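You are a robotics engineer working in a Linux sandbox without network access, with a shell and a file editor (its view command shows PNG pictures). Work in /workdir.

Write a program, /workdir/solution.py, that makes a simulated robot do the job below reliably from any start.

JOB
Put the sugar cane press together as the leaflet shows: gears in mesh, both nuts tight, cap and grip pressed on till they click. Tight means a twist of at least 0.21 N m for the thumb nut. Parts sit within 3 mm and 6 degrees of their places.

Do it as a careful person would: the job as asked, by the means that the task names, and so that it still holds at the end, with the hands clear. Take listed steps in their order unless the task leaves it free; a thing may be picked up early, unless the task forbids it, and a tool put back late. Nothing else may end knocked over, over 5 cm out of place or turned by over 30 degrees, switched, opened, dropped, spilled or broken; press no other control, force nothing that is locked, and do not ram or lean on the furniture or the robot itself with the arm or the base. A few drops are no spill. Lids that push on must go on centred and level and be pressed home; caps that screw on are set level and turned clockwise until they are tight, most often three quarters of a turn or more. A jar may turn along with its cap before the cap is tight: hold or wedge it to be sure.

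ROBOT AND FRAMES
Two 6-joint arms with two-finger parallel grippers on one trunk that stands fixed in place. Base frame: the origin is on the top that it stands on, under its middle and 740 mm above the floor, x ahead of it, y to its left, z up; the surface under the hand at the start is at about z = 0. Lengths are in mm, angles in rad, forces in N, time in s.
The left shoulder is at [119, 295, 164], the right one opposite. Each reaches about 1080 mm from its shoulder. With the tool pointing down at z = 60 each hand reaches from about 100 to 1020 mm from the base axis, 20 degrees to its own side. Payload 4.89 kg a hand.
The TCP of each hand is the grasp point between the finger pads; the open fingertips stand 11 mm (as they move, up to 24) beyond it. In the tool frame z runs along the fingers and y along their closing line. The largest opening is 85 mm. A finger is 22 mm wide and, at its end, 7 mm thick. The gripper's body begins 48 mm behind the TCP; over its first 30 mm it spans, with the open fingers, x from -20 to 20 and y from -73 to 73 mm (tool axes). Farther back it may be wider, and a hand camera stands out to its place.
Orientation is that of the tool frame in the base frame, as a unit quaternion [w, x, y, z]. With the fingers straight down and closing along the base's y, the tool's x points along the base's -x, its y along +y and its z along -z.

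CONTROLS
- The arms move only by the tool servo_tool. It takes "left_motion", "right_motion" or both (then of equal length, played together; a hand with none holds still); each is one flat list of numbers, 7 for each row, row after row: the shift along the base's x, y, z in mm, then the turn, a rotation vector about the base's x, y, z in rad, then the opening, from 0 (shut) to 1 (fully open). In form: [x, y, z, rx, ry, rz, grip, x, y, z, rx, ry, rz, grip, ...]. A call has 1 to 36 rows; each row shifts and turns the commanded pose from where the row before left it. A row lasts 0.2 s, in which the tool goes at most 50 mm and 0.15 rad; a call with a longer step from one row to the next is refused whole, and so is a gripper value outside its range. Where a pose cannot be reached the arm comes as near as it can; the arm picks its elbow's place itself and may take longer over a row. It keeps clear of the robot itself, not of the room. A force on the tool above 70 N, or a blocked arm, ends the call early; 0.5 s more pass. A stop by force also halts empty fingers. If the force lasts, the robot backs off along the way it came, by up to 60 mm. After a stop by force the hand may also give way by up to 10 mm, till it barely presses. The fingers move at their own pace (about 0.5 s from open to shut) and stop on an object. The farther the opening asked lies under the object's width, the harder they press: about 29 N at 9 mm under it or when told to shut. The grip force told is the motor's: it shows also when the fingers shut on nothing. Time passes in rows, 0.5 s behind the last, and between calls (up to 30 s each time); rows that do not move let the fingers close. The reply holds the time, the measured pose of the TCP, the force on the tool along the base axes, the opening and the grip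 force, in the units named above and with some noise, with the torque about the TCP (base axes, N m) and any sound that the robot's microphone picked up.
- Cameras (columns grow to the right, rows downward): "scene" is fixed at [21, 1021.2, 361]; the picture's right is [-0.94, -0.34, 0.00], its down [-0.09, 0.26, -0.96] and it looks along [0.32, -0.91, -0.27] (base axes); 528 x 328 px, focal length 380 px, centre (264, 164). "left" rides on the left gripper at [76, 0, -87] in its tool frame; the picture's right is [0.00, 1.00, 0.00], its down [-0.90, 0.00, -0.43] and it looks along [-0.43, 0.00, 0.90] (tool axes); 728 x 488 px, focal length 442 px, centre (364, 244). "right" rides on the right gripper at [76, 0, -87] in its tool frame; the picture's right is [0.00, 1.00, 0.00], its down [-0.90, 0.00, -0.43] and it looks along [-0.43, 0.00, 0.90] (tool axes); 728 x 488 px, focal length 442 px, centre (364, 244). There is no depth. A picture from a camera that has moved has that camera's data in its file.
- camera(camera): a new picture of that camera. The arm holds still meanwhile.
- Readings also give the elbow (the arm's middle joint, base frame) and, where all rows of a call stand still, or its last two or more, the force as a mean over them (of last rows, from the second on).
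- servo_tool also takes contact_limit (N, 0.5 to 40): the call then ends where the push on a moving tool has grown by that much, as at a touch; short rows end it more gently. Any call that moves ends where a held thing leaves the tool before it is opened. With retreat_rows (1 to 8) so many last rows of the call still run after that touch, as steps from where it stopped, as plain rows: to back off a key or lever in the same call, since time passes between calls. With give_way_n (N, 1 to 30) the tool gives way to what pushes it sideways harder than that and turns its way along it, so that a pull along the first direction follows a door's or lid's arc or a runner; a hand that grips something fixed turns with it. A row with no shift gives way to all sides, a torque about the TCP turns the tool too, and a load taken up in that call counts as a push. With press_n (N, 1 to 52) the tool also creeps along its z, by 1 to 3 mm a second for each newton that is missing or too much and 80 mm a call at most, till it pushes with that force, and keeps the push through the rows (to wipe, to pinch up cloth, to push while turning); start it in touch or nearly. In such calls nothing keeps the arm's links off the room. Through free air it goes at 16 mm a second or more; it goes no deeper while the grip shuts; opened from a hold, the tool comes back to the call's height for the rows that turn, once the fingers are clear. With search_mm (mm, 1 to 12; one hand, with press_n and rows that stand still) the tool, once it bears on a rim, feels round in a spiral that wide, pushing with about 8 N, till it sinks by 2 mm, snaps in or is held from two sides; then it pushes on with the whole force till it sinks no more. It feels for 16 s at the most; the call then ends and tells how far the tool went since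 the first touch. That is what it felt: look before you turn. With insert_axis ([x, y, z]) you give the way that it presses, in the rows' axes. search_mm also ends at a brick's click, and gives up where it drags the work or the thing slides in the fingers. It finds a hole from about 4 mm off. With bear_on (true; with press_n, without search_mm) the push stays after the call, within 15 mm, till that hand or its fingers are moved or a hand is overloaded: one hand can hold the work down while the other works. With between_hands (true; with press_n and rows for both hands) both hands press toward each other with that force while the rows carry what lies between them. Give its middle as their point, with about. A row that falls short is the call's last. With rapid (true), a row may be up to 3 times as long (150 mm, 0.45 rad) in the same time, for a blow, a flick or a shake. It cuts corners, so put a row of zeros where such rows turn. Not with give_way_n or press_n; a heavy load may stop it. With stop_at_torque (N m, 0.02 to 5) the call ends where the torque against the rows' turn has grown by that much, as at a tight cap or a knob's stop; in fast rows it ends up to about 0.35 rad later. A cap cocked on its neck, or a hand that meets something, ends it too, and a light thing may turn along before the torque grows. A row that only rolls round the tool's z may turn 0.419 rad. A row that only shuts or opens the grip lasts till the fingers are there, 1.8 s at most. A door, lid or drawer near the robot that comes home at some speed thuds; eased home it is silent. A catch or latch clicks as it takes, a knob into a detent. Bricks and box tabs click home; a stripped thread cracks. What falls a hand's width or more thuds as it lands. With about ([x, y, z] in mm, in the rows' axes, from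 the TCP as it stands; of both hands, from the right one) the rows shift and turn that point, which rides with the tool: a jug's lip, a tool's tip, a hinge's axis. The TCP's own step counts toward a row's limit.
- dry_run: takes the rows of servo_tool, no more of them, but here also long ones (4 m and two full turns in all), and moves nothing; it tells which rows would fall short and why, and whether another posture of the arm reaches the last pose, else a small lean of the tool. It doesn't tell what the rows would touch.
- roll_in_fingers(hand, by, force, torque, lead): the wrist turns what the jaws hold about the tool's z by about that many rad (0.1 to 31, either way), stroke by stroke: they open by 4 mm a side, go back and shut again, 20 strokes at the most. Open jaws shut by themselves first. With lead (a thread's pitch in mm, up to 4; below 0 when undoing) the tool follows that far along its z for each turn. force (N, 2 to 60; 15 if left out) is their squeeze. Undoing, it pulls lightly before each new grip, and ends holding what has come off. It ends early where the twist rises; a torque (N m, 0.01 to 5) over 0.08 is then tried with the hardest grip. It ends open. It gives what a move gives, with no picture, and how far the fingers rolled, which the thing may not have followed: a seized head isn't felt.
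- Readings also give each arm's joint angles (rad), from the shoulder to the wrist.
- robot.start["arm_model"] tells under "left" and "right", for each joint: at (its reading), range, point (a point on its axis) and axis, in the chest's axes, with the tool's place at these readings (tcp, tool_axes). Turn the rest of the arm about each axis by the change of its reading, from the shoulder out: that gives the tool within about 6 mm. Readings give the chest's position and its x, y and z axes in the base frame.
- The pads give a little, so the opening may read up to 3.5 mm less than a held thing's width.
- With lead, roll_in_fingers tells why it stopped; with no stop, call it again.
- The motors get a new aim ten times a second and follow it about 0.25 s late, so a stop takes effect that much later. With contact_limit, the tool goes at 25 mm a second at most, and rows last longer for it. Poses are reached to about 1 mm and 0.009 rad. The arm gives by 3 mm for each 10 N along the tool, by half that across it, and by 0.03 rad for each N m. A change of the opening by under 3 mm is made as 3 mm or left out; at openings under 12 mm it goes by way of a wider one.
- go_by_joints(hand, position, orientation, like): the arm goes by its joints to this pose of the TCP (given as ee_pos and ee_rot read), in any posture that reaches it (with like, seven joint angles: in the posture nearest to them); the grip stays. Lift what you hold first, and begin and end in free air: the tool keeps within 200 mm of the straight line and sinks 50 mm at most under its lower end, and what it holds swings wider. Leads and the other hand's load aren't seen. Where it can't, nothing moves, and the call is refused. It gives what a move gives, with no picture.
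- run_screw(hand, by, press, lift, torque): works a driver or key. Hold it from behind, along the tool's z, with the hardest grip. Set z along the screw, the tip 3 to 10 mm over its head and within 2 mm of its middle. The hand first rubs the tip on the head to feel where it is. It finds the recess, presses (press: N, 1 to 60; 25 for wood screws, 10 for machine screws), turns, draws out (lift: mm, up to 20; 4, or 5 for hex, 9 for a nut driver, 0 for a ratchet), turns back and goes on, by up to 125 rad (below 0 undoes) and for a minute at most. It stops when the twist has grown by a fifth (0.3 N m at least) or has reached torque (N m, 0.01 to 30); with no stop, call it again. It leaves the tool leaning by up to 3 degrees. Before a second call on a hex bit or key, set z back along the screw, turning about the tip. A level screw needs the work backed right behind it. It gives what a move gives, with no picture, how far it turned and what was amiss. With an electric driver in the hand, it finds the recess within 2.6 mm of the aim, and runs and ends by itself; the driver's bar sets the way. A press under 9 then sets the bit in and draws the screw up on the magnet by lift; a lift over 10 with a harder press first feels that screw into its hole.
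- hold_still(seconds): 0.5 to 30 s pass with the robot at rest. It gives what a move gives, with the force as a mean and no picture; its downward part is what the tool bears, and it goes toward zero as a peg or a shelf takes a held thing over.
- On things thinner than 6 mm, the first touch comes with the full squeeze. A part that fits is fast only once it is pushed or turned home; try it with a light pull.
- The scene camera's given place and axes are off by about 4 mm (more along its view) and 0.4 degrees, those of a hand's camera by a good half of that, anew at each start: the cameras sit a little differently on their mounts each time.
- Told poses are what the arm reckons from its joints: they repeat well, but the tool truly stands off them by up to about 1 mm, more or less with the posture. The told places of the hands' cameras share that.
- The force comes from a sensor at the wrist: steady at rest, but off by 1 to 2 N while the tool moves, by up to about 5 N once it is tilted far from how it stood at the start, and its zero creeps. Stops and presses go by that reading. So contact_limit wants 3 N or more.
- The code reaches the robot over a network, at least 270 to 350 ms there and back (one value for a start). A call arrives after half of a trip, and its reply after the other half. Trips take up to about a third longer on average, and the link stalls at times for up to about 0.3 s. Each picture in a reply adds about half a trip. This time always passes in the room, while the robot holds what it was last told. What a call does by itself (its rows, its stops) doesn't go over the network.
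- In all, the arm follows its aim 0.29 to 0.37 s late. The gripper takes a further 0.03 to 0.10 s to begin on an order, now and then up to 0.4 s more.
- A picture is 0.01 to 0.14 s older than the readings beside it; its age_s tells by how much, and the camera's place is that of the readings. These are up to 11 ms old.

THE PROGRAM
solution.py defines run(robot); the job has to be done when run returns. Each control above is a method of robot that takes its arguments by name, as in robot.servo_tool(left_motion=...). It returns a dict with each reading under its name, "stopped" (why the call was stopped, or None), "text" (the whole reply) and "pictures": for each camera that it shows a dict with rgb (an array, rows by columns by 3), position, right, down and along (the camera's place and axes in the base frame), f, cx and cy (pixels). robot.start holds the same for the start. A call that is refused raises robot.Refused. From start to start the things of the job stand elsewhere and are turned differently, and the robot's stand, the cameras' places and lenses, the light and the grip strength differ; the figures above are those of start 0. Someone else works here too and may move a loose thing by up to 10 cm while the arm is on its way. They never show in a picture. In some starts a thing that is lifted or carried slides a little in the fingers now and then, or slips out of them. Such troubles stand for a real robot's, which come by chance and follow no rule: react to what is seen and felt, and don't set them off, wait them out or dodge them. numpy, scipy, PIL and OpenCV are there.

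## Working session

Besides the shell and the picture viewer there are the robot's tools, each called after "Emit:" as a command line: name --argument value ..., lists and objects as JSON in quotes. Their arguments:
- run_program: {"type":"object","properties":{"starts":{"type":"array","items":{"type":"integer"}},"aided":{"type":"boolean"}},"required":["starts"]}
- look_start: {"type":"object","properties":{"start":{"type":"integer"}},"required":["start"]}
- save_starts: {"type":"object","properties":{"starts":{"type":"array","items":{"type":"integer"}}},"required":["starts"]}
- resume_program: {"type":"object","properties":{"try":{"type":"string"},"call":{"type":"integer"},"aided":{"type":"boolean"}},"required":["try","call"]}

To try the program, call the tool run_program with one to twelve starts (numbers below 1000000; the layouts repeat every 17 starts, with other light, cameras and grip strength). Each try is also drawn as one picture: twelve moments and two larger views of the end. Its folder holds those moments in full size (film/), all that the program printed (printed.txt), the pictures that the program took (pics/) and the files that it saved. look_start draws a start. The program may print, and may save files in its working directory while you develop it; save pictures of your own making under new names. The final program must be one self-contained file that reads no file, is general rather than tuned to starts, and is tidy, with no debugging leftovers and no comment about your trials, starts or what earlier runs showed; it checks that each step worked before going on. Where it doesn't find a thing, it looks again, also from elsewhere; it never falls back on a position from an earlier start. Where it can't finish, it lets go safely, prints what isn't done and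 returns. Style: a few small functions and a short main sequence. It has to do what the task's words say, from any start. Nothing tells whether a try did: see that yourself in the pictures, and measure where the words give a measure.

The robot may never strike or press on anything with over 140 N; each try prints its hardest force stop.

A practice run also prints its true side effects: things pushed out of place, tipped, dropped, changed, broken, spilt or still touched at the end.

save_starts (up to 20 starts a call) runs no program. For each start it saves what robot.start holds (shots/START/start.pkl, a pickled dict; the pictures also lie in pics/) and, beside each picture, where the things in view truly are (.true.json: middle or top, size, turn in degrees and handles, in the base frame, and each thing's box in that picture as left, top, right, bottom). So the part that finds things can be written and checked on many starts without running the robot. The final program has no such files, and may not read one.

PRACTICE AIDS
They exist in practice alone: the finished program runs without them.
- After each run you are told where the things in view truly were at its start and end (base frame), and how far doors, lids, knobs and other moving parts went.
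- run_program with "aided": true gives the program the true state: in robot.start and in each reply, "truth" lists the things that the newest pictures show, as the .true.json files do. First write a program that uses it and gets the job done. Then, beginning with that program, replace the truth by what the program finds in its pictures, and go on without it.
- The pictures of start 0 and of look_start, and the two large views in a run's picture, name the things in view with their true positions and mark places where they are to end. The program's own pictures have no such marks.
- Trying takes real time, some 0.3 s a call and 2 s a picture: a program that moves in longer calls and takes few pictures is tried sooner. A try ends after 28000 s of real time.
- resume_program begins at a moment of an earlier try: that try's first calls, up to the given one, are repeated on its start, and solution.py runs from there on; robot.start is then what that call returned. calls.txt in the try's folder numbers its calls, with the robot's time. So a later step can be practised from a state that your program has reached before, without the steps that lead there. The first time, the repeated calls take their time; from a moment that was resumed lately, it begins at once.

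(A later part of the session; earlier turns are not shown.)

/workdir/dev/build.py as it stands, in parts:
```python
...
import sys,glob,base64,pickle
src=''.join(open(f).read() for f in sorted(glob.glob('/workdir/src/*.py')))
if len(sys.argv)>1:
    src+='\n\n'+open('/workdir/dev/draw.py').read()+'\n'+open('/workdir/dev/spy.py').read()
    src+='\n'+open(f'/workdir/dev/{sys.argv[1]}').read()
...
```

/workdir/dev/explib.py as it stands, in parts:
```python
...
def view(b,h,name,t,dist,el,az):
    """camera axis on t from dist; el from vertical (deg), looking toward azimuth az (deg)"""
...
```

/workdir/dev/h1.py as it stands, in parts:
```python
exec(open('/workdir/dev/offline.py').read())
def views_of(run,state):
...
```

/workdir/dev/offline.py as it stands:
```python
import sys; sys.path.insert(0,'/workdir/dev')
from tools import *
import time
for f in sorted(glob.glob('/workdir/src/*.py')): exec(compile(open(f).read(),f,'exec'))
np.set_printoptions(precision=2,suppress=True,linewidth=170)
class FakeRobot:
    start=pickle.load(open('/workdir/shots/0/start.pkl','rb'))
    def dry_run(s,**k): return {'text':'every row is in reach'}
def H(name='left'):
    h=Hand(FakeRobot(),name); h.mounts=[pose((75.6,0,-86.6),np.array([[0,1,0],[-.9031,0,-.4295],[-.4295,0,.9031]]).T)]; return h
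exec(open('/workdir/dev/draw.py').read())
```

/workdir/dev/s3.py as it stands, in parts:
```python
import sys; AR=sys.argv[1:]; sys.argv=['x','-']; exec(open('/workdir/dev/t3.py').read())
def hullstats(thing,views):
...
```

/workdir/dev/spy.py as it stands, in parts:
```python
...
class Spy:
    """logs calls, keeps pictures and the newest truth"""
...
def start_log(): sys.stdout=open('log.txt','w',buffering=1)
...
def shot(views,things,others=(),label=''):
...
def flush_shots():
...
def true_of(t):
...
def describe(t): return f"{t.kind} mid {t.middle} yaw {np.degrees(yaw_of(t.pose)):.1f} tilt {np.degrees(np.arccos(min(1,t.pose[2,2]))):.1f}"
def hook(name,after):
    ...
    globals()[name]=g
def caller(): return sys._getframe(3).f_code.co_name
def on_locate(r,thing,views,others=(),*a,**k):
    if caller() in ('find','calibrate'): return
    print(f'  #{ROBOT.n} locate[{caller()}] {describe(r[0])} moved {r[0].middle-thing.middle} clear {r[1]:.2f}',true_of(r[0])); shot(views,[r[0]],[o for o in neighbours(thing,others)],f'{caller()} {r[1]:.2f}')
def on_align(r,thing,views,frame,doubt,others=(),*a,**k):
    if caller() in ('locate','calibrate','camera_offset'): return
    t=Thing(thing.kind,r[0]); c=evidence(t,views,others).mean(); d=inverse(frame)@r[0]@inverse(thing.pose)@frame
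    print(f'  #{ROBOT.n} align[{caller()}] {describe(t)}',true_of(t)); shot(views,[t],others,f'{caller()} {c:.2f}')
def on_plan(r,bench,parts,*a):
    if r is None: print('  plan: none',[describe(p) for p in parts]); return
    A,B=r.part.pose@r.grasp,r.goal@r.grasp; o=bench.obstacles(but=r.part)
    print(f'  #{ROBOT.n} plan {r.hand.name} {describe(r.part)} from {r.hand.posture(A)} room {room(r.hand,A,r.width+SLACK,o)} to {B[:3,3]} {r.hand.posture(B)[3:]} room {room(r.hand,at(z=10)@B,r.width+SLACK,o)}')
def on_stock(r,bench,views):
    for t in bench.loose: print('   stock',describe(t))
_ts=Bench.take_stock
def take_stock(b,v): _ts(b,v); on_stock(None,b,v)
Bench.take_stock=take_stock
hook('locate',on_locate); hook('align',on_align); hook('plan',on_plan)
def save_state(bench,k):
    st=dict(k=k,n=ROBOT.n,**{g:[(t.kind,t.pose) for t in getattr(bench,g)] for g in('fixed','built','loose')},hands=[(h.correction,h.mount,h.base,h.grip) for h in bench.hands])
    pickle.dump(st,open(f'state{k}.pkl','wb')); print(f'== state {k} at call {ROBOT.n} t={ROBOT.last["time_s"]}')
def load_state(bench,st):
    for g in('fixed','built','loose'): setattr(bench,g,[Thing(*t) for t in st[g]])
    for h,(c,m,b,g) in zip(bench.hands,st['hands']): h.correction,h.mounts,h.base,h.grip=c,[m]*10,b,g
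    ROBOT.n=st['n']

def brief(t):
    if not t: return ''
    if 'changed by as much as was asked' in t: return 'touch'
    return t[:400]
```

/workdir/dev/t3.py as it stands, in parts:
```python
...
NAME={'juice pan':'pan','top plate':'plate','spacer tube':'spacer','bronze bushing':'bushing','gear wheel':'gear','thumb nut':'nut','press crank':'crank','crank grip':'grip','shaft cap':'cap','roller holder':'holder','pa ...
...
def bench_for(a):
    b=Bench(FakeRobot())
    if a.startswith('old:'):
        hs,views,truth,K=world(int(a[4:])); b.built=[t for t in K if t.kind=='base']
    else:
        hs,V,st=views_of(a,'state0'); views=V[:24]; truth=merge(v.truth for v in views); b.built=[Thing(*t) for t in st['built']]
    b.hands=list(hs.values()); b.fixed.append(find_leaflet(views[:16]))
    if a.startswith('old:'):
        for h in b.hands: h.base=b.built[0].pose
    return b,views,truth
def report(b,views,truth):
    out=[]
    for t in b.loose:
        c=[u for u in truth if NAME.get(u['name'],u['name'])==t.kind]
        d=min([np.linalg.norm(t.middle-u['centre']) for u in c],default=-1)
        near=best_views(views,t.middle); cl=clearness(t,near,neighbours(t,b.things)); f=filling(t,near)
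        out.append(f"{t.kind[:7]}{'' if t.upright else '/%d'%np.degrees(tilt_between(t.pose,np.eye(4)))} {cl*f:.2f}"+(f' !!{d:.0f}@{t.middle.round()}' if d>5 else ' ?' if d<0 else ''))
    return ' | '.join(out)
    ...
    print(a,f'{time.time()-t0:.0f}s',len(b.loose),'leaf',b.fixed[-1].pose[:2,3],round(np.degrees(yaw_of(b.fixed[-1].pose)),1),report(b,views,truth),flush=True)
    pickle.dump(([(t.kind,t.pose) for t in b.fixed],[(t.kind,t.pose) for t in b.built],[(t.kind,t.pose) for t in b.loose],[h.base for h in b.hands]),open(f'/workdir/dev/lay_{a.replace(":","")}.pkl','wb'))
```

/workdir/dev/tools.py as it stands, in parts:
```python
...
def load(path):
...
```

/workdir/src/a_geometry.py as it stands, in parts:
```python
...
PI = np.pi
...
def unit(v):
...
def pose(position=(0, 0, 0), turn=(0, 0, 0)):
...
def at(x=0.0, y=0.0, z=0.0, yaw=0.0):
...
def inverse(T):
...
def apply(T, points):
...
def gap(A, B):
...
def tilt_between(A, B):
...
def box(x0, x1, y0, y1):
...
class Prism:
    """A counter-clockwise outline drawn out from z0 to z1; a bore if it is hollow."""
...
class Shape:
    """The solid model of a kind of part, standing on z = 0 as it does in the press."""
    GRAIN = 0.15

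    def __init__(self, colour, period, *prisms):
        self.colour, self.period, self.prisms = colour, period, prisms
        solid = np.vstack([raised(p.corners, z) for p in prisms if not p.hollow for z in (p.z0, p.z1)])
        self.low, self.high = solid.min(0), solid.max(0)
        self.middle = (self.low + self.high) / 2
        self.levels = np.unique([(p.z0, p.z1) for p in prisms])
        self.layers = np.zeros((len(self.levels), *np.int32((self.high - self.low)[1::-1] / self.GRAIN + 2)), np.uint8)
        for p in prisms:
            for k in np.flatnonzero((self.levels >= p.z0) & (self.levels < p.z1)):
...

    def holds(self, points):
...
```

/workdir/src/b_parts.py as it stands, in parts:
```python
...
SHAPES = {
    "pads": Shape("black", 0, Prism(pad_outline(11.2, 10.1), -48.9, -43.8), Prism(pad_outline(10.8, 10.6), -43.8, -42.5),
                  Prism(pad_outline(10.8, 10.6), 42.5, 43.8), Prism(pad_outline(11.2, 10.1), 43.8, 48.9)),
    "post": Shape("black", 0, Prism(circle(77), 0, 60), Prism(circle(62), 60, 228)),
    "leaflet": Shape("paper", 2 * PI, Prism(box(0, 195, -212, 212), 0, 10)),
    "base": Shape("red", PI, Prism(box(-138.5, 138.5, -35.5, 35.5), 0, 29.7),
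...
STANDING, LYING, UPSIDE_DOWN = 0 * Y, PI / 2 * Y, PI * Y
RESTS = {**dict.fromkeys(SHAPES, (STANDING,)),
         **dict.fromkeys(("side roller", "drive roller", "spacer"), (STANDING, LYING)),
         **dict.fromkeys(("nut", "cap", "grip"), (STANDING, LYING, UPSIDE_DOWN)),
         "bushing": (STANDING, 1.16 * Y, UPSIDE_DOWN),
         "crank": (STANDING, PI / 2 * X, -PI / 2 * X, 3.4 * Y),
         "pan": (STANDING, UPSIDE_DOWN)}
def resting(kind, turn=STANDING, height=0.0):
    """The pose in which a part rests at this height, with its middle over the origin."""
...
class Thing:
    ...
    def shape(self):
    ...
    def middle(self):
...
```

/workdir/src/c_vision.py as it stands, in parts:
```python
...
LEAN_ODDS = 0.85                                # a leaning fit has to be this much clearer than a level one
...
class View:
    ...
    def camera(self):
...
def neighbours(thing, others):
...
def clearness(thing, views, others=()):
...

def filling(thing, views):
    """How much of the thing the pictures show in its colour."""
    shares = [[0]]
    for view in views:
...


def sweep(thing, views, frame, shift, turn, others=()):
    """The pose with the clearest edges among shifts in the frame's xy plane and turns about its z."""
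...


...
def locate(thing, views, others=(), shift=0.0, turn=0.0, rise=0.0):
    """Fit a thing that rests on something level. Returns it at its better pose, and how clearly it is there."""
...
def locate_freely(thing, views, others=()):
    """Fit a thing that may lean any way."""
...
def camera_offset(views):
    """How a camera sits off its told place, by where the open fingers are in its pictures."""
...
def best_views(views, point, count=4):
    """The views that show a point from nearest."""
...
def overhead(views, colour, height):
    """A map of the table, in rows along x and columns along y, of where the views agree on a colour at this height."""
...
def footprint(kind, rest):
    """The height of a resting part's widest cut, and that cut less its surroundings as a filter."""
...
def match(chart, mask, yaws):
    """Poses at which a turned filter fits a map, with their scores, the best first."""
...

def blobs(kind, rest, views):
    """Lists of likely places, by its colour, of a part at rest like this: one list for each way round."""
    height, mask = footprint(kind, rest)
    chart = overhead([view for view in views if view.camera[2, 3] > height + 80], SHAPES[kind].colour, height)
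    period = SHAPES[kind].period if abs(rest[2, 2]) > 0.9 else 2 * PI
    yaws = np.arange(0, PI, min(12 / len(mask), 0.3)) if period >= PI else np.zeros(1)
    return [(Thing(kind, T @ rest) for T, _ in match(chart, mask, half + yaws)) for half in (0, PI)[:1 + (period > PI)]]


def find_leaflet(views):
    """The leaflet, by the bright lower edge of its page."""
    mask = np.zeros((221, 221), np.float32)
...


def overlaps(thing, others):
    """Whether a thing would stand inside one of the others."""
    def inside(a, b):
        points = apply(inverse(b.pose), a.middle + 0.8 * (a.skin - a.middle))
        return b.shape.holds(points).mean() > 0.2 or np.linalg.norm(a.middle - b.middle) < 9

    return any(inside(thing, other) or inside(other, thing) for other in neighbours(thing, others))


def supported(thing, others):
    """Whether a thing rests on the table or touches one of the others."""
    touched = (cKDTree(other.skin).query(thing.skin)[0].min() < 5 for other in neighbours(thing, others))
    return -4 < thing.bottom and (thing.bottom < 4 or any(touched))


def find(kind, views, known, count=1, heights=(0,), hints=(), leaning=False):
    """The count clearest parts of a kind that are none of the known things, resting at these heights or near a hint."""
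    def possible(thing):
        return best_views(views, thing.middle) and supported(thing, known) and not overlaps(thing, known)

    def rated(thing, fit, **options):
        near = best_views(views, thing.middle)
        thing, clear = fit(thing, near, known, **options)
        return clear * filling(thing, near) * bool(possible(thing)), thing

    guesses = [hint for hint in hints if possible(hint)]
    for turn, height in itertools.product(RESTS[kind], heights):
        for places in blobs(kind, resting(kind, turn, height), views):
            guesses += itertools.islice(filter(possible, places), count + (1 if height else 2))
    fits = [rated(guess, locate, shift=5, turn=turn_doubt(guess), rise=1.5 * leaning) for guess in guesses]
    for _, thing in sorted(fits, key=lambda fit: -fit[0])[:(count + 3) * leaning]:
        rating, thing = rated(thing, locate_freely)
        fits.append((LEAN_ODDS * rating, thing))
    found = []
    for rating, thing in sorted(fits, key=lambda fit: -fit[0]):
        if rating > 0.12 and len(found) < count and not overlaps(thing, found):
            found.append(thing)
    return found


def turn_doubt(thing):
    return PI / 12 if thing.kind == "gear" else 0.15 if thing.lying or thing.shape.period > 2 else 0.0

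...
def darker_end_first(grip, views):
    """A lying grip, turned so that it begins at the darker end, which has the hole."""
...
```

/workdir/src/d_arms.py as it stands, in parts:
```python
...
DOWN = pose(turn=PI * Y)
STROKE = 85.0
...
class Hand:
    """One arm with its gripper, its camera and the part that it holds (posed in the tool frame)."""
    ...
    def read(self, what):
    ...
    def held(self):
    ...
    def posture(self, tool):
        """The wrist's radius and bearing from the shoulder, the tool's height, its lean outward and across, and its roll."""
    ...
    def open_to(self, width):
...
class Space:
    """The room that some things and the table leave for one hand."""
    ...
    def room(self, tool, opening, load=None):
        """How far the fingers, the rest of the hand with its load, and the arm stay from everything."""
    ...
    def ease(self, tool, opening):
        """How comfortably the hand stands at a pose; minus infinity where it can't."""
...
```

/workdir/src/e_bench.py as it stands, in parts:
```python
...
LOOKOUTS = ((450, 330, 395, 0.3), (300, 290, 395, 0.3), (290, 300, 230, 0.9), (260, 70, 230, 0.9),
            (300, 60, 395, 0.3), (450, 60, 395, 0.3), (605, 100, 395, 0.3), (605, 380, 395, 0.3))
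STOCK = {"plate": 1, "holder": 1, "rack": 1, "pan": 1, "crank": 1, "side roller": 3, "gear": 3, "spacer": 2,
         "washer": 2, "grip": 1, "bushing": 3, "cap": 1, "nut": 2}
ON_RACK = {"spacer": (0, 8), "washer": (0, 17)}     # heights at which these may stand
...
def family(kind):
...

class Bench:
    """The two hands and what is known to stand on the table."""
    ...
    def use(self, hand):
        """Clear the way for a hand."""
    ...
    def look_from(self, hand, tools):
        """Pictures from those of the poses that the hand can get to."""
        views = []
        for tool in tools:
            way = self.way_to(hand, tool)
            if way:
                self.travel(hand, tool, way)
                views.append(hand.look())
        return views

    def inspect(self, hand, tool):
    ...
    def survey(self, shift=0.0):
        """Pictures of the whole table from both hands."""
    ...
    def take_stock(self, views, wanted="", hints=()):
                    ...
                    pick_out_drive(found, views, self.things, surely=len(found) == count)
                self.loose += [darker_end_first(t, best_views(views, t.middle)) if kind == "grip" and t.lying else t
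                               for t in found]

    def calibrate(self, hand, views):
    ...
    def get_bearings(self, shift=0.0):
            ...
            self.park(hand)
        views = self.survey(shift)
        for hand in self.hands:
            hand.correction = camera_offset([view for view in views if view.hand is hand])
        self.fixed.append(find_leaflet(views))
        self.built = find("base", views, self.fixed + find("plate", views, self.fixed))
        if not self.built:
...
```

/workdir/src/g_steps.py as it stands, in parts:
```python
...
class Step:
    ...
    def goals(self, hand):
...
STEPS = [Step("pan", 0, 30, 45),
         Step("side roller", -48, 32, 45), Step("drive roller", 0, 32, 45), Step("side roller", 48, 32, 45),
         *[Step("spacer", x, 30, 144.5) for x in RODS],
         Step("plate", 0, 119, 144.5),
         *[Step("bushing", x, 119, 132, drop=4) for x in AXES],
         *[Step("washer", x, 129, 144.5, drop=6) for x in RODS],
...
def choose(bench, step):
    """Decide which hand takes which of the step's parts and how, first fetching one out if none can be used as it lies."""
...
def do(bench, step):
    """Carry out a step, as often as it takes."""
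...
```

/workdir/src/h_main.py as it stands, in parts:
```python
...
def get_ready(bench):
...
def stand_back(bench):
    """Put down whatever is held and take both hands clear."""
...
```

```bash
cd /workdir; cat > dev/ed.py <<'E'
def sub(path, old, new):
    path='/workdir/src/'+path; s=open(path).read(); assert s.count(old)==1,(path,s.count(old),old); open(path,'w').write(s.replace(old,new))
def between(path, a, b, new):
    path='/workdir/src/'+path; s=open(path).read(); i=s.index(a); j=s.index(b,i) if b else len(s); open(path,'w').write(s[:i]+new+s[j:])
E
python3 - <<'E'
exec(open('/workdir/dev/ed.py').read())
A,B,C,D,E_,F,G='a_geometry.py b_parts.py c_vision.py d_arms.py e_bench.py f_handling.py g_steps.py'.split()
sub(A,'''    GRAIN = 0.15

''','''
''')
s=open('/workdir/src/'+A).read().replace('self.GRAIN','self.grain'); open('/workdir/src/'+A,'w').write(s)
sub(A,'''        self.levels = np.unique''','''        self.grain = max(0.15, (self.high - self.low).max() / 2000)
        self.levels = np.unique''')
sub(B,'''Prism(box(0, 195, -212, 212), 0, 10)),''','''Prism(box(5, 195, -212, 212), 0, 20), Prism(box(70, 195, -212, 212), 20, 140),
                     Prism(box(190, 500, -900, 900), 0, 300)),''')
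between(C,'def filling(','def sweep(','')
between(C,'def blobs(','def find_leaflet(','''def blobs(kind, rest, views):
    """Likely places of a part at rest like this, with how well its colour fills them: a list for each way round."""
    height, mask = footprint(kind, rest)
    chart = overhead([view for view in views if view.camera[2, 3] > height + 80], SHAPES[kind].colour, height)
    period = SHAPES[kind].period if abs(rest[2, 2]) > 0.9 else 2 * PI
    yaws = np.arange(0, PI, min(12 / len(mask), 0.3)) if period >= PI else np.zeros(1)
    return [[(Thing(kind, T @ rest), filled) for T, filled in match(chart, mask, half + yaws)]
            for half in (0, PI)[:1 + (period > PI)]]


''')
between(C,'def supported(','def turn_doubt(','''def supported(thing, others):
    """Whether a thing rests on the table or on one of the others."""
    touched = (cKDTree(other.skin).query(thing.skin)[0].min() < 10 for other in neighbours(thing, others))
    return -4 < thing.bottom and (thing.bottom < 4 or any(touched))


def find(kind, views, known, count=1, heights=(0,), hints=(), leaning=False):
    """The count clearest parts of a kind that are none of the known things, resting at these heights or near a hint."""
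    def possible(thing):
        return best_views(views, thing.middle) and supported(thing, known) and not overlaps(thing, known)

    def rating(fit):
        return fit[1] * max([0.4] + [filled for guess, filled in guesses if np.linalg.norm(guess.middle - fit[0].middle) < 25])

    guesses = [(hint, 0.0) for hint in hints if possible(hint)]
    for turn, height in itertools.product(RESTS[kind], heights):
        for places in blobs(kind, resting(kind, turn, height), views):
            guesses += itertools.islice((place for place in places if possible(place[0])), count + (1 if height else 2))
    fits = [locate(guess, best_views(views, guess.middle), known, 5, turn_doubt(guess), 1.5 * leaning) for guess, _ in guesses]
    for thing, _ in sorted(fits, key=rating, reverse=True)[:(count + 3) * leaning]:
        thing, clear = locate_freely(thing, best_views(views, thing.middle), known)
        fits.append((thing, LEAN_ODDS * clear))
    found = []
    for fit in sorted(fits, key=rating, reverse=True):
        if rating(fit) > 0.14 and len(found) < count and possible(fit[0]) and not overlaps(fit[0], found):
            found.append(fit[0])
    return found


''')
sub(E_,'''                self.loose += [darker_end_first(t, best_views(views, t.middle)) if kind == "grip" and t.lying else t
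                               for t in found]
''','''                self.loose += found
        for thing in self.loose:
            if thing.kind == "grip" and thing.lying:
                thing.pose = darker_end_first(thing, best_views(views, thing.middle)).pose
            if thing.kind == "rack" and any(apply(inverse(thing.pose), washer.middle)[0] > 0 for washer in self.loose
                                            if washer.kind == "washer" and abs(washer.bottom - 17) < 2):
                thing.pose = thing.pose @ at(yaw=PI)
''')
sub(E_,'''        views = []
        for hand in self.hands:
            self.use(hand)
            hand.open_to(STROKE)
            views += self.look_from(hand, [pose((x, (y + shift) * hand.side, z), pitch * Y) @ DOWN for x, y, z, pitch in LOOKOUTS])
        return views
''','''        views = []
        for hand in self.hands:
            self.use(hand)
            hand.open_to(STROKE)
            views += self.look_from(hand, [lookout(hand, min(x, self.fixed[-1].pose[0, 3] - 10), y + shift, z, pitch)
                                           for x, y, z, pitch in LOOKOUTS])
        return views
''')
sub(E_,'''class Bench:''','''def lookout(hand, x, y, z, pitch):
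    return pose((x, y * hand.side, z), pitch * Y) @ DOWN


class Bench:''')
sub(E_,'''        views = self.survey(shift)
        for hand in self.hands:
            hand.correction = camera_offset([view for view in views if view.hand is hand])
        self.fixed.append(find_leaflet(views))
''','''        ahead = self.look_from(self.hands[0], [lookout(self.hands[0], 400, y + shift, 395, 0.1) for y in (160, -60)])
        self.fixed.append(find_leaflet(ahead))
        views = self.survey(shift)
        for hand in self.hands:
            hand.correction = camera_offset([view for view in views if view.hand is hand])
        self.fixed[-1] = find_leaflet(views)
''')
E
sed -i 's/; f=filling(t,near)/; f=1/' dev/t3.py
python3 - <<'E'
s=open('/workdir/dev/t3.py').read()
s=s.replace("b.built=[Thing(*t) for t in st['built']]","b.built=[Thing(*t) for t in st['built']]; K=[Thing(*t) for t in st['loose']]")
s=s.replace("    b.hands=list(hs.values());","    truth=truth+[dict(name=t.kind,centre=t.middle) for t in K if t.kind in('cap','nut','grip','holder','rack')]\n    b.hands=list(hs.values());")
s=s.replace('''f"{t.kind[:7]}{'' if t.upright else '/%d'%np.degrees(tilt_between(t.pose,np.eye(4)))} {cl*f:.2f}"''','''f"{t.kind[:3]}{'' if t.upright else '/%d'%np.degrees(tilt_between(t.pose,np.eye(4)))} {cl*100:.0f}"''').replace("' | '","', '")
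open('/workdir/dev/t3.py','w').write(s)
E
export OMP_NUM_THREADS=1 OPENBLAS_NUM_THREADS=1
(python3 dev/t3.py 019_start{0,1,2,3,4,5,6,7} > /tmp/a.txt 2>&1 &  python3 dev/t3.py old:{8,9,10,11,13,14,15} > /tmp/b.txt 2>&1; wait); cat /tmp/a.txt /tmp/b.txt
```

```text
019_start0 71s 22 leaf [618.  48.] 0.0 pla 81, hol 86, rac 69, pan 69, cra 74, sid 53, dri 57, sid/89 43, gea 61, gea 59, gea 55, spa 66, spa 68, was 84, was 83, gri/89 67, bus 79, bus 78, bus 73, cap 73, nut 78, nut 74
019_start1 80s 22 leaf [618. -50.] 0.0 pla 79, hol 82, rac 68, pan 64, cra 73, sid 54, sid 49, dri 46, gea 50, gea 52, gea 42, spa 61, spa 62, was 74, was 77, gri/89 59, bus 79, bus 73, bus 67, cap 61, nut 71, nut 70
019_start2 84s 22 leaf [618.   0.] 0.0 pla 81, hol 82, rac 67, pan 73, cra 77, sid 53, dri 54, sid 37, gea 60, gea 55, gea 44, spa 63, spa 61, was 80, was 75, gri/89 73, bus 80, bus 73, bus 72, cap 77, nut 78, nut 72
019_start3 73s 22 leaf [ 614. -152.] -0.9 pla 78, hol 82, rac 66, pan 69, cra 76, sid 60, dri 47, sid 42, gea 59, gea 55, gea 57, spa 64, spa 58, was 81, was 79, gri/89 61, bus 80, bus 73, bus 68, cap 67, nut 75, nut 75
019_start4 69s 22 leaf [614.   6.] 0.0 pla 78, hol 85, rac 70, pan 78, cra 72, dri 48, sid/89 41, sid 37, gea 57, gea 50, gea 55, spa 64, spa 67, was 79, was 77, gri/89 64, bus 75, bus 72, bus 74, cap 71, nut 75, nut 75
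019_start5 49s 22 leaf [ 600. -128.] -0.9 pla 77, hol 83, rac 67, pan 75, cra 73, sid 64, dri 50, sid 36, gea 54, gea 53, gea 50, spa 70, spa 65, was 85, was 84, gri/89 61, bus 74, bus 74, bus 76, cap 71, nut 74, nut 71
019_start6 46s 22 leaf [602.  22.] -2.6 pla 80, hol 83, rac 68, pan 70, cra 68, dri 49, sid 38, sid 34, gea 46, gea 52, gea 41, spa 60, spa 63, was 78, was 75, gri/89 57, bus 74, bus 75, bus 78, cap 61, nut 73, nut 66
019_start7 61s 22 leaf [610.  12.] -2.6 pla 78, hol 84, rac 68, pan 71, cra 71, sid 50, dri 50, sid 54, gea 57, gea 52, gea 52, spa 68, spa 63, was 82, was 79, gri/89 62, bus 76, bus 70, bus 70, cap 68, nut 74, nut 72
old:8 63s 22 leaf [618.  50.] 0.0 pla 82, hol 84, rac 69, pan 77, cra 77, sid 56, sid 37, dri/89 47, gea 66, gea 47, gea 51, spa 62, spa 50 !!87@[385. 467.  44.], was 73, was 65, gri/89 71, bus 79, bus 83, bus 73, cap 79, nut 75, nut 74
old:9 74s 22 leaf [508.  -8.] -0.9 pla 80, hol 85, rac 70, pan 63, cra 74, sid 59, sid 55, dri 50, gea 52, gea 55, gea 50, spa 70, spa 62, was 84, was 81, gri/89 59, bus 78, bus 80, bus 75, cap 72 ?, nut 65, nut/89 38 !!301@[ 347. -337.   14.]
old:10 84s 22 leaf [614. 142.] 0.9 pla 81, hol 83, rac 68, pan 75, cra 74, sid 61, dri 53, sid 49, gea 60, gea 62, gea 51, spa 70, spa 67, was 82, was 83, gri/89 61, bus 81, bus 78, bus 79, cap 76, nut 74, nut 68
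old:11 82s 21 leaf [556.  48.] -0.9 pla 81, hol 82, rac 67, pan 59, sid 62, dri 52, sid 50, gea 60, gea 51, gea 47, spa 70, spa 66, was 80, was 80, gri/89 64, bus 80, bus 71, bus 70, cap 75, nut 70, nut 69
old:13 63s 22 leaf [606. -36.] 0.9 pla 80, hol 85, rac 68, pan 72, cra 75, sid 50, dri 50, sid 46, gea 52, gea 52, gea 50, spa 64, spa 65, was 77, was 77, gri/89 60, bus 73, bus 73, bus 72, cap 73, nut 74, nut 75
old:14 51s 22 leaf [618. -48.] 0.0 pla 82, hol 84, rac 69, pan 78, cra 75, sid 58, dri 47, sid/89 41, gea 57, gea 58, gea 51, spa 70, spa 69, was 86, was 84, gri/89 28 !!6@[ 481. -470.   12.], bus 78, bus 80, bus 80, cap 71, nut 77, nut 71
old:15 41s 22 leaf [618. -36.] 0.0 pla 78, hol 84, rac 69, pan 76, cra 76, sid 59, dri 54, sid 52, gea 48, gea 52, gea 52, spa 68, spa 64, was 84, was 84, gri/89 57, bus 81, bus 73, bus 72, cap 70, nut 76, nut 64
```

```bash
cd /workdir; cat > dev/t4.py <<'E'
import sys; sys.argv=['x','-']; exec(open('/workdir/dev/t3.py').read())
a='old:8'
b,views,truth=bench_for(a); F,B,L,_=pickle.load(open(f'/workdir/dev/lay_{a.replace(":","")}.pkl','rb')); L=[Thing(*t) for t in L]
print([u['centre'] for u in truth if 'spacer' in u['name'] or 'washer' in u['name']]); print([(t.kind,t.middle) for t in L if t.kind in('rack','spacer','washer')])
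known=b.things+[t for t in L[:11]]
for h in (0,8):
  for t,f in blobs('spacer',resting('spacer',STANDING,h),views)[0][:14]: print(h,t.middle,round(f,2),supported(t,known),overlaps(t,known))
E
python3 dev/t4.py
```

```text
[[395.0, 381.0, 52.0], [382.0, 490.0, 18.0], [402.0, 321.0, 52.0], [388.0, 440.0, 18.0]]
[('rack', array([391.73, 405.69,   8.5 ])), ('spacer', array([395.07, 380.95,  52.5 ])), ('spacer', array([384.81, 466.84,  44.5 ])), ('washer', array([387.56, 440.61,  18.  ])), ('washer', array([381.47, 490.18,  18.  ]))]
0 [384.  468.   44.5] 0.67 True False
0 [258.  642.   44.5] 0.54 True False
0 [390.  426.   44.5] 0.52 True False
0 [396.  382.   44.5] 0.46 True False
0 [402.  322.   44.5] 0.41 True False
0 [ 790.  -374.    44.5] 0.41 True False
0 [790.  332.   44.5] 0.4 True False
0 [750.  700.   44.5] 0.4 True False
0 [ 110.  -554.    44.5] 0.4 True False
0 [ 124.  -390.    44.5] 0.39 True True
0 [ 790.  -402.    44.5] 0.39 True False
0 [ 190.  -554.    44.5] 0.39 True False
0 [ 110.  -600.    44.5] 0.39 True False
0 [ 232.  -590.    44.5] 0.38 True False
8 [384.  464.   52.5] 0.69 True False
8 [390.  424.   52.5] 0.58 True False
8 [394.  380.   52.5] 0.57 True False
8 [402.  322.   52.5] 0.56 True False
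8 [260.  636.   52.5] 0.52 False False
8 [ 126.  -388.    52.5] 0.42 True True
8 [ 786.  -374.    52.5] 0.41 False False
8 [746.  694.   52.5] 0.4 False False
8 [786.  332.   52.5] 0.4 False False
8 [ 232.  -584.    52.5] 0.4 False False
8 [786.  470.   52.5] 0.39 False False
8 [ 114.  -594.    52.5] 0.38 False False
8 [ 236.  -548.    52.5] 0.38 False False
8 [ 114.  -548.    52.5] 0.38 False False
```

```bash
cd /workdir; python3 - <<'E'
exec(open('/workdir/dev/ed.py').read())
A,B,C,D,E_,F,G='a_geometry.py b_parts.py c_vision.py d_arms.py e_bench.py f_handling.py g_steps.py'.split()
between(C,'    def inside(a, b):','def supported(','''    def inside(a, b):
        points = a.skin + 2 * unit((a.middle - a.skin) * (1, 1, 0) + 1e-9)
        higher, lower = (b.shape.holds(apply(inverse(b.pose), points + dz * Z)) for dz in (2, -2))
        return (higher & lower).mean() > 0.04

    return any(inside(thing, other) or inside(other, thing) or np.linalg.norm(thing.middle - other.middle) < 6
               for other in neighbours(thing, others))


''')
sub(C,"count + (1 if height else 2))","count + (1 if leaning and height else 3))")
sub(C,"and possible(fit[0]) and not overlaps(fit[0], found):","and possible(fit[0]) and not overlaps(fit[0], found) \\\n                and all(np.hypot(*(fit[0].middle - other.middle)[:2]) > 15 for other in found):")
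sub(E_,'''"gear": 3, "spacer": 2,
         "washer": 2,''','''"gear": 3, "washer": 2,
         "spacer": 2,''')
E
python3 - <<'E'
s=open('/workdir/dev/spy.py').read()
i=s.index('def caller()'); j=s.index('def save_state')
s=s[:i]+'''def caller(): return sys._getframe(3).f_code.co_name
def on_locate(r,thing,views,others=(),*a,**k):
    if caller() not in ('see_mate','install'): return
    print(f'  #{ROBOT.n} locate[{caller()}] {describe(r[0])} moved {r[0].middle-thing.middle} clear {r[1]:.2f}',true_of(r[0])); shot(views,[r[0]],[o for o in neighbours(thing,others)],f'{caller()} {r[1]:.2f}')
def on_examine(r,thing,views,others):
    print(f'  #{ROBOT.n} examine {describe(r[0])} moved {r[0].middle-thing.middle} {np.degrees(tilt_between(r[0].pose,thing.pose)):.0f}deg clear {r[1]:.2f}',true_of(r[0])); shot(views,[r[0]],[o for o in neighbours(thing,others)],f'examine {r[1]:.2f}')
def on_plan(r,bench,parts,*a):
    if r is None: print('  plan: none',[describe(p) for p in parts],f'{time.process_time():.0f}cpu'); return
    A,B=r.part.pose@r.grasp,r.goal@r.grasp; sp=Space(r.hand,[t for t in bench.things if t is not r.part])
    print(f'  #{ROBOT.n} plan {r.hand.name} {describe(r.part)} from {r.hand.posture(A)} room {sp.room(A,r.opening)} to {B[:3,3]} {r.hand.posture(B)[3:]} room {sp.room(at(z=10)@B,r.opening)} {time.process_time():.0f}cpu')
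_ts=Bench.take_stock
def take_stock(b,v,wanted='',*a):
    old=list(b.loose); t0=time.process_time(); _ts(b,v,wanted,*a); print(f'  #{ROBOT.n} take_stock {wanted} {len(v)} views {time.process_time()-t0:.0f}s')
    tr=[]
    for p in ROBOT.pics[-len(v):]: tr+=p['truth'] or []
    keep=ROBOT.truth; ROBOT.truth=tr
    for t in b.loose:
        if not any(o.kind==t.kind and gap(o.pose,t.pose)<4 for o in old):
            print('   stock' if not old else '   new',describe(t),true_of(t))
            if old: near=best_views(v,t.middle); shot(near[:1],[t],neighbours(t,b.things),f'new {t.kind} {clearness(t,near,neighbours(t,b.things)):.2f}')
    for o in old:
        if not any(o.kind==t.kind and gap(o.pose,t.pose)<4 for t in b.loose): print('   gone',describe(o))
    if wanted: print('   truth',{(u['name'],tuple(u['centre']),u['yaw'],u.get('tilt')) for u in tr[-200:] if family(NAME.get(u['name'],u['name']))==wanted and 'centre' in u})
    ROBOT.truth=keep
    pickle.dump(dict(n=ROBOT.n,ns=[getattr(x,'n',None) for x in v],wanted=wanted,**{g:[(t.kind,t.pose) for t in l] for g,l in(('fixed',b.fixed),('built',b.built),('old',old),('loose',b.loose))},hands=[(h.correction,h.mount,h.base,h.grip) for h in b.hands]),open(f'stock{ROBOT.n}.pkl','wb'))
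Bench.take_stock=take_stock
_look=Hand.look
def look(h): v=_look(h); v.n=ROBOT.n; return v
Hand.look=look
_cl=check_load
def check_load(b,h):
    o=h.load; _cl(b,h); d=apply(np.eye(4),h.load.middle-o.middle); t=np.degrees(tilt_between(h.load.pose,o.pose))
    if np.abs(d).max()>.8 or t>1: print(f'  #{ROBOT.n} load moved {d} {t:.1f}deg')
def on_enter(r,b,h,step,goal): print(f'  #{ROBOT.n} entered turn {r} above seat {h.held.pose[:3,3]-goal[:3,3]}')
def on_fit(r,*a):
    h,goal=(a[0],a[2]) if isinstance(a[0],Hand) else (a[1],a[3]); print(f'  #{ROBOT.n} home {h.held.pose[:3,3]-goal[:3,3]} heard {h.heard}')
_lg=let_go
def let_go(h): print(f'  #{ROBOT.n} let go {describe(h.held)}'); _lg(h)
hook('locate',on_locate); hook('examine',on_examine); hook('plan',on_plan); hook('enter',on_enter)
'''+s[j:]
s=s.replace("    h,goal=(a[0]","    return\n    h,goal=(a[0]")
s=s.replace("    pickle.dump(st,open(f'state{k}.pkl','wb'));","    pickle.dump(ROBOT.pics,open('pics.pkl','wb')); pickle.dump(st,open(f'state{k}.pkl','wb'));")
open('/workdir/dev/spy.py','w').write(s)
E
cat > dev/main1.py <<'E'
def run(robot):
    global ROBOT
    start_log(); ROBOT=robot=Spy(robot); robot.keep=True
    if STATE: robot.start.setdefault('arm_model',ARM_MODEL)
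    bench=Bench(robot); first=0
    try:
        if STATE:
            st=pickle.loads(base64.b64decode(STATE)); load_state(bench,st); first=st['k']
        else:
            get_ready(bench)
        for k,step in list(enumerate(STEPS))[first:LAST]:
            save_state(bench,k); print('STEP',k,step.kind,step.x)
            do(bench,step)
        save_state(bench,min(LAST,20)); print('ALL DONE')
    except Exception: traceback.print_exc(file=sys.stdout)
    try: stand_back(bench)
    except Exception: traceback.print_exc(file=sys.stdout)
    flush_shots(); pickle.dump(robot.pics,open('pics.pkl','wb'))
E
export OMP_NUM_THREADS=1 OPENBLAS_NUM_THREADS=1
(python3 dev/t3.py 019_start{0,1,2,3,4,5,6,7} > /tmp/a.txt 2>&1 &  python3 dev/t3.py old:{8,9,10,11,13,14,15} > /tmp/b.txt 2>&1; wait); cat /tmp/a.txt /tmp/b.txt | grep -E '!!|\?|Error| 2[01] leaf'
```

```text
old:9 76s 21 leaf [508.  -8.] -0.9 pla 80, hol 85, rac 70, pan 62, cra 74, sid 59, sid 55, dri 50, gea 52, gea 55, gea 50, was 84, was 81, spa 70, spa 62, gri/89 59, bus 78, bus 80, bus 75, cap 72 ?, nut 65
old:11 69s 21 leaf [556.  48.] -0.9 pla 81, hol 82, rac 67, pan 59, sid 62, dri 52, sid 50, gea 60, gea 51, gea 47, was 80, was 80, spa 70, spa 66, gri/89 64, bus 80, bus 71, bus 70, cap 75, nut 70, nut 69
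old:14 73s 22 leaf [618. -48.] 0.0 pla 82, hol 84, rac 69, pan 78, cra 75, sid 58, dri 47, sid/89 41, gea 57, gea 58, gea 51, was 86, was 84, spa 70, spa 69, gri/89 28 !!6@[ 481. -470.   12.], bus 78, bus 80, bus 80, cap 71, nut 77, nut 71
```

```bash
cd /workdir; cat > dev/t5.py <<'E'
import sys; AR=sys.argv[1:]
exec(open('/workdir/dev/offline.py').read())
def put(h,T):
    h.reading=dict(h.reading); h.reading[h.name+'_ee_pos']=T[:3,3]; h.reading[h.name+'_ee_rot']=np.roll(Rotation.from_matrix(T[:3,:3]).as_quat(),1)
def bench_of(a):
    b=Bench(FakeRobot()); F,B,L,bases=pickle.load(open(f'/workdir/dev/lay_{a}.pkl','rb'))
    b.fixed,b.built,b.loose=[[Thing(*t) for t in l] for l in (F,B,L)]
    for h,base in zip(b.hands,bases): h.base=base; put(h,at(500,430*h.side,410)@DOWN)
    return b
def fake_pick(b,m): b.loose.remove(m.part); m.hand.load=Thing(m.part.kind,inverse(m.grasp)); LOG.append(f'fetch[{m.hand.name[0]} {m.part.middle[:2].round()} lean {np.degrees(tilt_between(m.part.pose@m.grasp,DOWN)):.0f} o{m.opening-m.hold.width:.0f}->{m.goal[:2,3].round()} tilt {np.degrees(tilt_between(m.goal,np.eye(4))):.0f}]')
def fake_down(b,h,g): b.loose.append(Thing(h.load.kind,g)); h.load=None
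pick=fake_pick; set_down=fake_down; carry=check_load=lambda *a:None
for a in AR:
    b=bench_of(a); out=[]; t00=time.time()
    for k,step in enumerate(STEPS):
        LOG=[]; t0=time.time()
        try:
            m=choose(b,step); b.loose.remove(m.part); sp=Space(m.hand,b.things); e=min(sp.ease(m.part.pose@m.grasp,m.opening),sp.ease(at(z=10)@m.goal@m.grasp,m.opening))
            b.built.append(Thing(step.kind,m.goal))
            if LOG or e<1.2: out.append(f'{k} {step.kind} {m.hand.name[0]} e{e:.1f} {" ".join(LOG)} {time.time()-t0:.0f}s')
        except Trouble as t:
            out.append(f'{k} !!! {t} {t.place} {LOG}'); b.built.append(Thing(step.kind,step.goals(b.hands[0])[0]))
    print(a,f'{time.time()-t00:.0f}s','base',b.built[0].pose[:2,3]); print('\n'.join('    '+o for o in out),flush=True)
E
export OMP_NUM_THREADS=1 OPENBLAS_NUM_THREADS=1
(timeout 570 python3 dev/t5.py 019_start{0,1,2,3,4,5,6,7} > /tmp/a.txt 2>&1 & timeout 570 python3 dev/t5.py old{8,9,10,11,13,14,15} > /tmp/b.txt 2>&1; wait); cat /tmp/a.txt /tmp/b.txt
```

```text
019_start0 11s base [379.93  49.87]
    3 side roller r e4.1 fetch[l [638. 455.] lean 30 o14->[260. -55.] tilt 0] 1s
    6 plate r e1.1  0s
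    8 bushing l e1.0  1s
    9 bushing l e4.1 fetch[l [305. 155.] lean 15 o14->[365. 545.] tilt 0] 3s
    13 nut l e3.0 fetch[l [276. 456.] lean 15 o14->[515. 155.] tilt 0] 1s
    15 gear l e4.1 fetch[l [227. 527.] lean 30 o14->[365. 545.] tilt 0] 1s
    16 gear l e4.1 fetch[l [181. 387.] lean 45 o14->[365. 545.] tilt 0] 1s
    19 grip r e4.2 fetch[r [ 393. -405.] lean 45 o14->[ 545. -545.] tilt 0] 1s
019_start1 16s base [380.12 -50.58]
    9 bushing r e4.1 fetch[r [ 155. -337.] lean 45 o14->[ 485. -335.] tilt 0] 1s
    13 nut l e3.1 fetch[r [ 456. -170.] lean 15 o14->[230.  40.] tilt 0] 3s
    16 gear l e4.1 fetch[l [198. 337.] lean 30 o14->[230. 140.] tilt 0] 1s
    18 cap l e2.8 fetch[l [464.  28.] lean 15 o14->[575. 545.] tilt 0] 3s
    19 grip r e4.2 fetch[r [ 358. -479.] lean 0 o14->[246.  67.] tilt 90] fetch[r [230.  40.] lean 30 o14->[ 500. -515.] tilt 0] 4s
019_start2 10s base [380.02   0.63]
    11 washer l e-inf fetch[l [330. 446.] lean 15 o14->[230.  65.] tilt 0] 1s
    13 nut l e3.1 fetch[l [151. 286.] lean 30 o14->[575. 545.] tilt 0] 1s
    19 grip r e4.2 fetch[r [ 210. -409.] lean 45 o14->[ 527. -530.] tilt 90] fetch[r [ 500. -515.] lean 30 o14->[ 485. -320.] tilt 0] 2s
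019_start3 15s base [ 380.19 -150.33]
    9 bushing r e4.1 fetch[r [ 443. -154.] lean 30 o14->[ 500. -335.] tilt 0] 4s
    12 nut r e3.1 fetch[r [ 181. -312.] lean 30 o14->[ 500. -335.] tilt 0] 2s
    13 nut r e3.1 fetch[r [ 286. -277.] lean 30 o14->[ 500. -515.] tilt 0] 1s
    16 gear l e4.1 fetch[l [134. 298.] lean 45 o14->[500. 515.] tilt 0] 1s
    17 crank r e2.8 fetch[r [ 180. -563.] lean 30 o14->[ 544. -540.] tilt 0] 1s
    19 grip r e4.2 fetch[r [ 339. -645.] lean 33 o14->[230.  85.] tilt 0] 1s
019_start4 13s base [380.21  -0.23]
    0 pan l e4.0 fetch[r [ 230. -416.] lean 30 o14->[216.   3.] tilt 0] 1s
    3 side roller r e4.1 fetch[l [261. 383.] lean 30 o14->[230. -85.] tilt 0] 1s
    15 gear l e4.1 fetch[l [291. 299.] lean 15 o14->[230.  95.] tilt 0] 1s
    16 gear l e4.1 fetch[l [134. 248.] lean 30 o14->[410. 545.] tilt 0] 1s
    17 crank r e2.8 fetch[r [ 260. -293.] lean 15 o14->[ 536. -260.] tilt 0] 1s
    19 grip l e4.2 fetch[r [ 615. -433.] lean 45 o14->[230.  85.] tilt 0] 1s
019_start5 22s base [379.98 -99.6 ]
    3 side roller l e4.1 fetch[l [267. 274.] lean 15 o14->[500. 515.] tilt 0] 1s
    8 bushing l e3.7 fetch[l [306.  39.] lean 15 o14->[500. 515.] tilt 0] 6s
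    9 bushing r e4.1 fetch[r [447. -71.] lean 30 o14->[ 485. -335.] tilt 0] 4s
    16 gear l e4.1 fetch[l [234. 365.] lean 30 o14->[230. 140.] tilt 0] 1s
    17 !!! there is no room to take the crank [ 292.23 -207.82   19.75] []
    19 grip r e4.2 fetch[r [ 258. -573.] lean 45 o14->[ 500. -515.] tilt 0] 2s
019_start6 23s base [380.7  -50.48]
    9 bushing r e4.1 fetch[r [ 266. -467.] lean 15 o14->[ 500. -515.] tilt 0] 2s
    13 nut r e3.1 fetch[r [ 462. -129.] lean 15 o14->[ 500. -515.] tilt 0] 4s
    15 gear l e4.1 fetch[l [278. 444.] lean 15 o14->[230. 110.] tilt 0] 2s
    16 gear l e4.1 fetch[l [289. 330.] lean 15 o14->[425. 545.] tilt 0] 1s
    19 grip l e4.2 fetch[r [ 247. -133.] lean 0 o14->[ 473. -500.] tilt 90] fetch[r [ 500. -515.] lean 45 o14->[230.  40.] tilt 0] 6s
019_start7 15s base [380.64 -49.71]
    13 nut l e3.1 fetch[l [433.  46.] lean 30 o14->[575. 545.] tilt 0] 3s
    16 gear l e4.1 fetch[l [229. 343.] lean 30 o14->[425. 545.] tilt 0] 1s
    17 !!! there is no room to take the crank [270.03 -51.39  19.75] []
    18 cap r e2.8 fetch[r [ 245. -361.] lean 30 o14->[ 500. -515.] tilt 0] 1s
    19 grip l e4.2 fetch[r [ 174. -273.] lean 30 o14->[ 527. -530.] tilt 90] fetch[r [ 500. -515.] lean 30 o14->[230. 100.] tilt 0] 3s
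old8 19s base [380.37  50.21]
    2 drive roller l e4.1 fetch[l [580. 201.] lean 33 o14->[575. 545.] tilt 0] 1s
    3 side roller l e4.1 fetch[l [299. 399.] lean 15 o14->[575. 545.] tilt 0] 1s
    8 bushing l e3.7 fetch[l [457.  32.] lean 15 o14->[575. 545.] tilt 0] 6s
    9 bushing l e4.1 fetch[l [312.  53.] lean 30 o14->[575. 545.] tilt 0] 3s
    16 gear r e4.1 fetch[l [281. 289.] lean 15 o14->[230. -40.] tilt 0] 1s
    18 cap r e2.8 fetch[r [ 276. -294.] lean 15 o14->[ 500. -515.] tilt 0] 1s
    19 grip r e4.2 fetch[r [ 189. -363.] lean 60 o14->[ 527. -530.] tilt 90] fetch[r [ 500. -515.] lean 30 o14->[ 485. -275.] tilt 0] 2s
old9 18s base [281.33   0.23]
    3 side roller l e4.1 fetch[l [272. 528.] lean 15 o14->[560. 545.] tilt 0] 1s
    10 washer l e-inf fetch[l [306. 407.] lean 15 o14->[560. 545.] tilt 0] 2s
    11 washer r e-inf fetch[l [308. 357.] lean 15 o14->[ 425. -100.] tilt 0] 1s
    12 nut r e3.1 fetch[r [356. -36.] lean 15 o14->[ 500. -515.] tilt 0] 3s
    13 !!! no nut was found None []
    15 gear l e4.1 fetch[l [219. 423.] lean 30 o14->[410. 110.] tilt 0] 1s
    16 gear l e4.1 fetch[l [176. 292.] lean 30 o14->[410. 110.] tilt 0] 1s
    17 crank r e2.8 fetch[r [ 226. -463.] lean 60 o14->[ 314. -305.] tilt 0] 0s
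    18 cap r e2.8 fetch[r [195. -42.] lean 15 o14->[ 500. -515.] tilt 0] 3s
    19 grip r e4.2 fetch[r [ 173. -258.] lean 30 o14->[ 527. -530.] tilt 90] fetch[r [ 500. -515.] lean 30 o14->[ 380. -335.] tilt 0] 2s
old10 15s base [379.75 150.18]
    0 pan r e4.0 fetch[l [ 165. -248.] lean 0 o14->[216. -33.] tilt 0] 1s
    4 spacer l e2.1 fetch[l [322. 470.] lean 15 o14->[410. 545.] tilt 0] 2s
    5 spacer l e2.2 fetch[l [329. 410.] lean 15 o14->[545. 290.] tilt 0] 1s
    9 bushing r e4.1 fetch[l [225. 400.] lean 30 o14->[ 230. -100.] tilt 0] 1s
    13 nut l e3.1 fetch[l [304. 110.] lean 15 o14->[410. 545.] tilt 0] 3s
    15 gear l e0.9  0s
    16 gear l e1.6 fetch[l [239. 320.] lean 30 o14->[410. 350.] tilt 0] 1s
    19 grip r e4.2 fetch[r [ 635. -194.] lean 30 o14->[ 500. -515.] tilt 0] 2s
old11 14s base [329.77  49.64]
    10 washer r e-inf fetch[l [329. 443.] lean 15 o14->[ 455. -100.] tilt 0] 3s
    11 washer r e-inf fetch[l [327. 393.] lean 15 o14->[ 455. -100.] tilt 0] 1s
    16 gear l e4.0 fetch[l [218. 440.] lean 30 o14->[455. 170.] tilt 0] 1s
    17 !!! no crank was found None []
    19 grip r e4.2 fetch[r [ 465. -434.] lean 45 o14->[ 575. -545.] tilt 0] 1s
old13 10s base [379.53 -50.26]
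    16 gear l e4.1 fetch[l [168. 290.] lean 30 o14->[230. 140.] tilt 0] 1s
    17 crank r e2.8 fetch[r [ 165. -333.] lean 60 o14->[ 456. -490.] tilt 0] 0s
    19 grip r e4.2 fetch[r [ 619. -349.] lean 30 o14->[ 500. -515.] tilt 0] 1s
old14 11s base [380.55 -50.42]
    0 pan r e4.0 fetch[r [ 276. -371.] lean 15 o14->[ 583. -351.] tilt 0] 1s
    3 side roller l e4.1 fetch[l [622. 365.] lean 30 o14->[485. 545.] tilt 0] 1s
    19 grip r e4.2 fetch[r [ 481. -470.] lean 30 o14->[ 380. -350.] tilt 0] 1s
old15 8s base [380.34 -50.61]
    9 bushing r e4.1 fetch[r [ 175. -341.] lean 45 o14->[ 485. -335.] tilt 0] 1s
    16 gear l e4.1 fetch[l [297. 442.] lean 15 o14->[230.  35.] tilt 0] 1s
    19 grip r e4.2 fetch[r [ 210. -266.] lean 45 o14->[ 500. -515.] tilt 0] 1s
```

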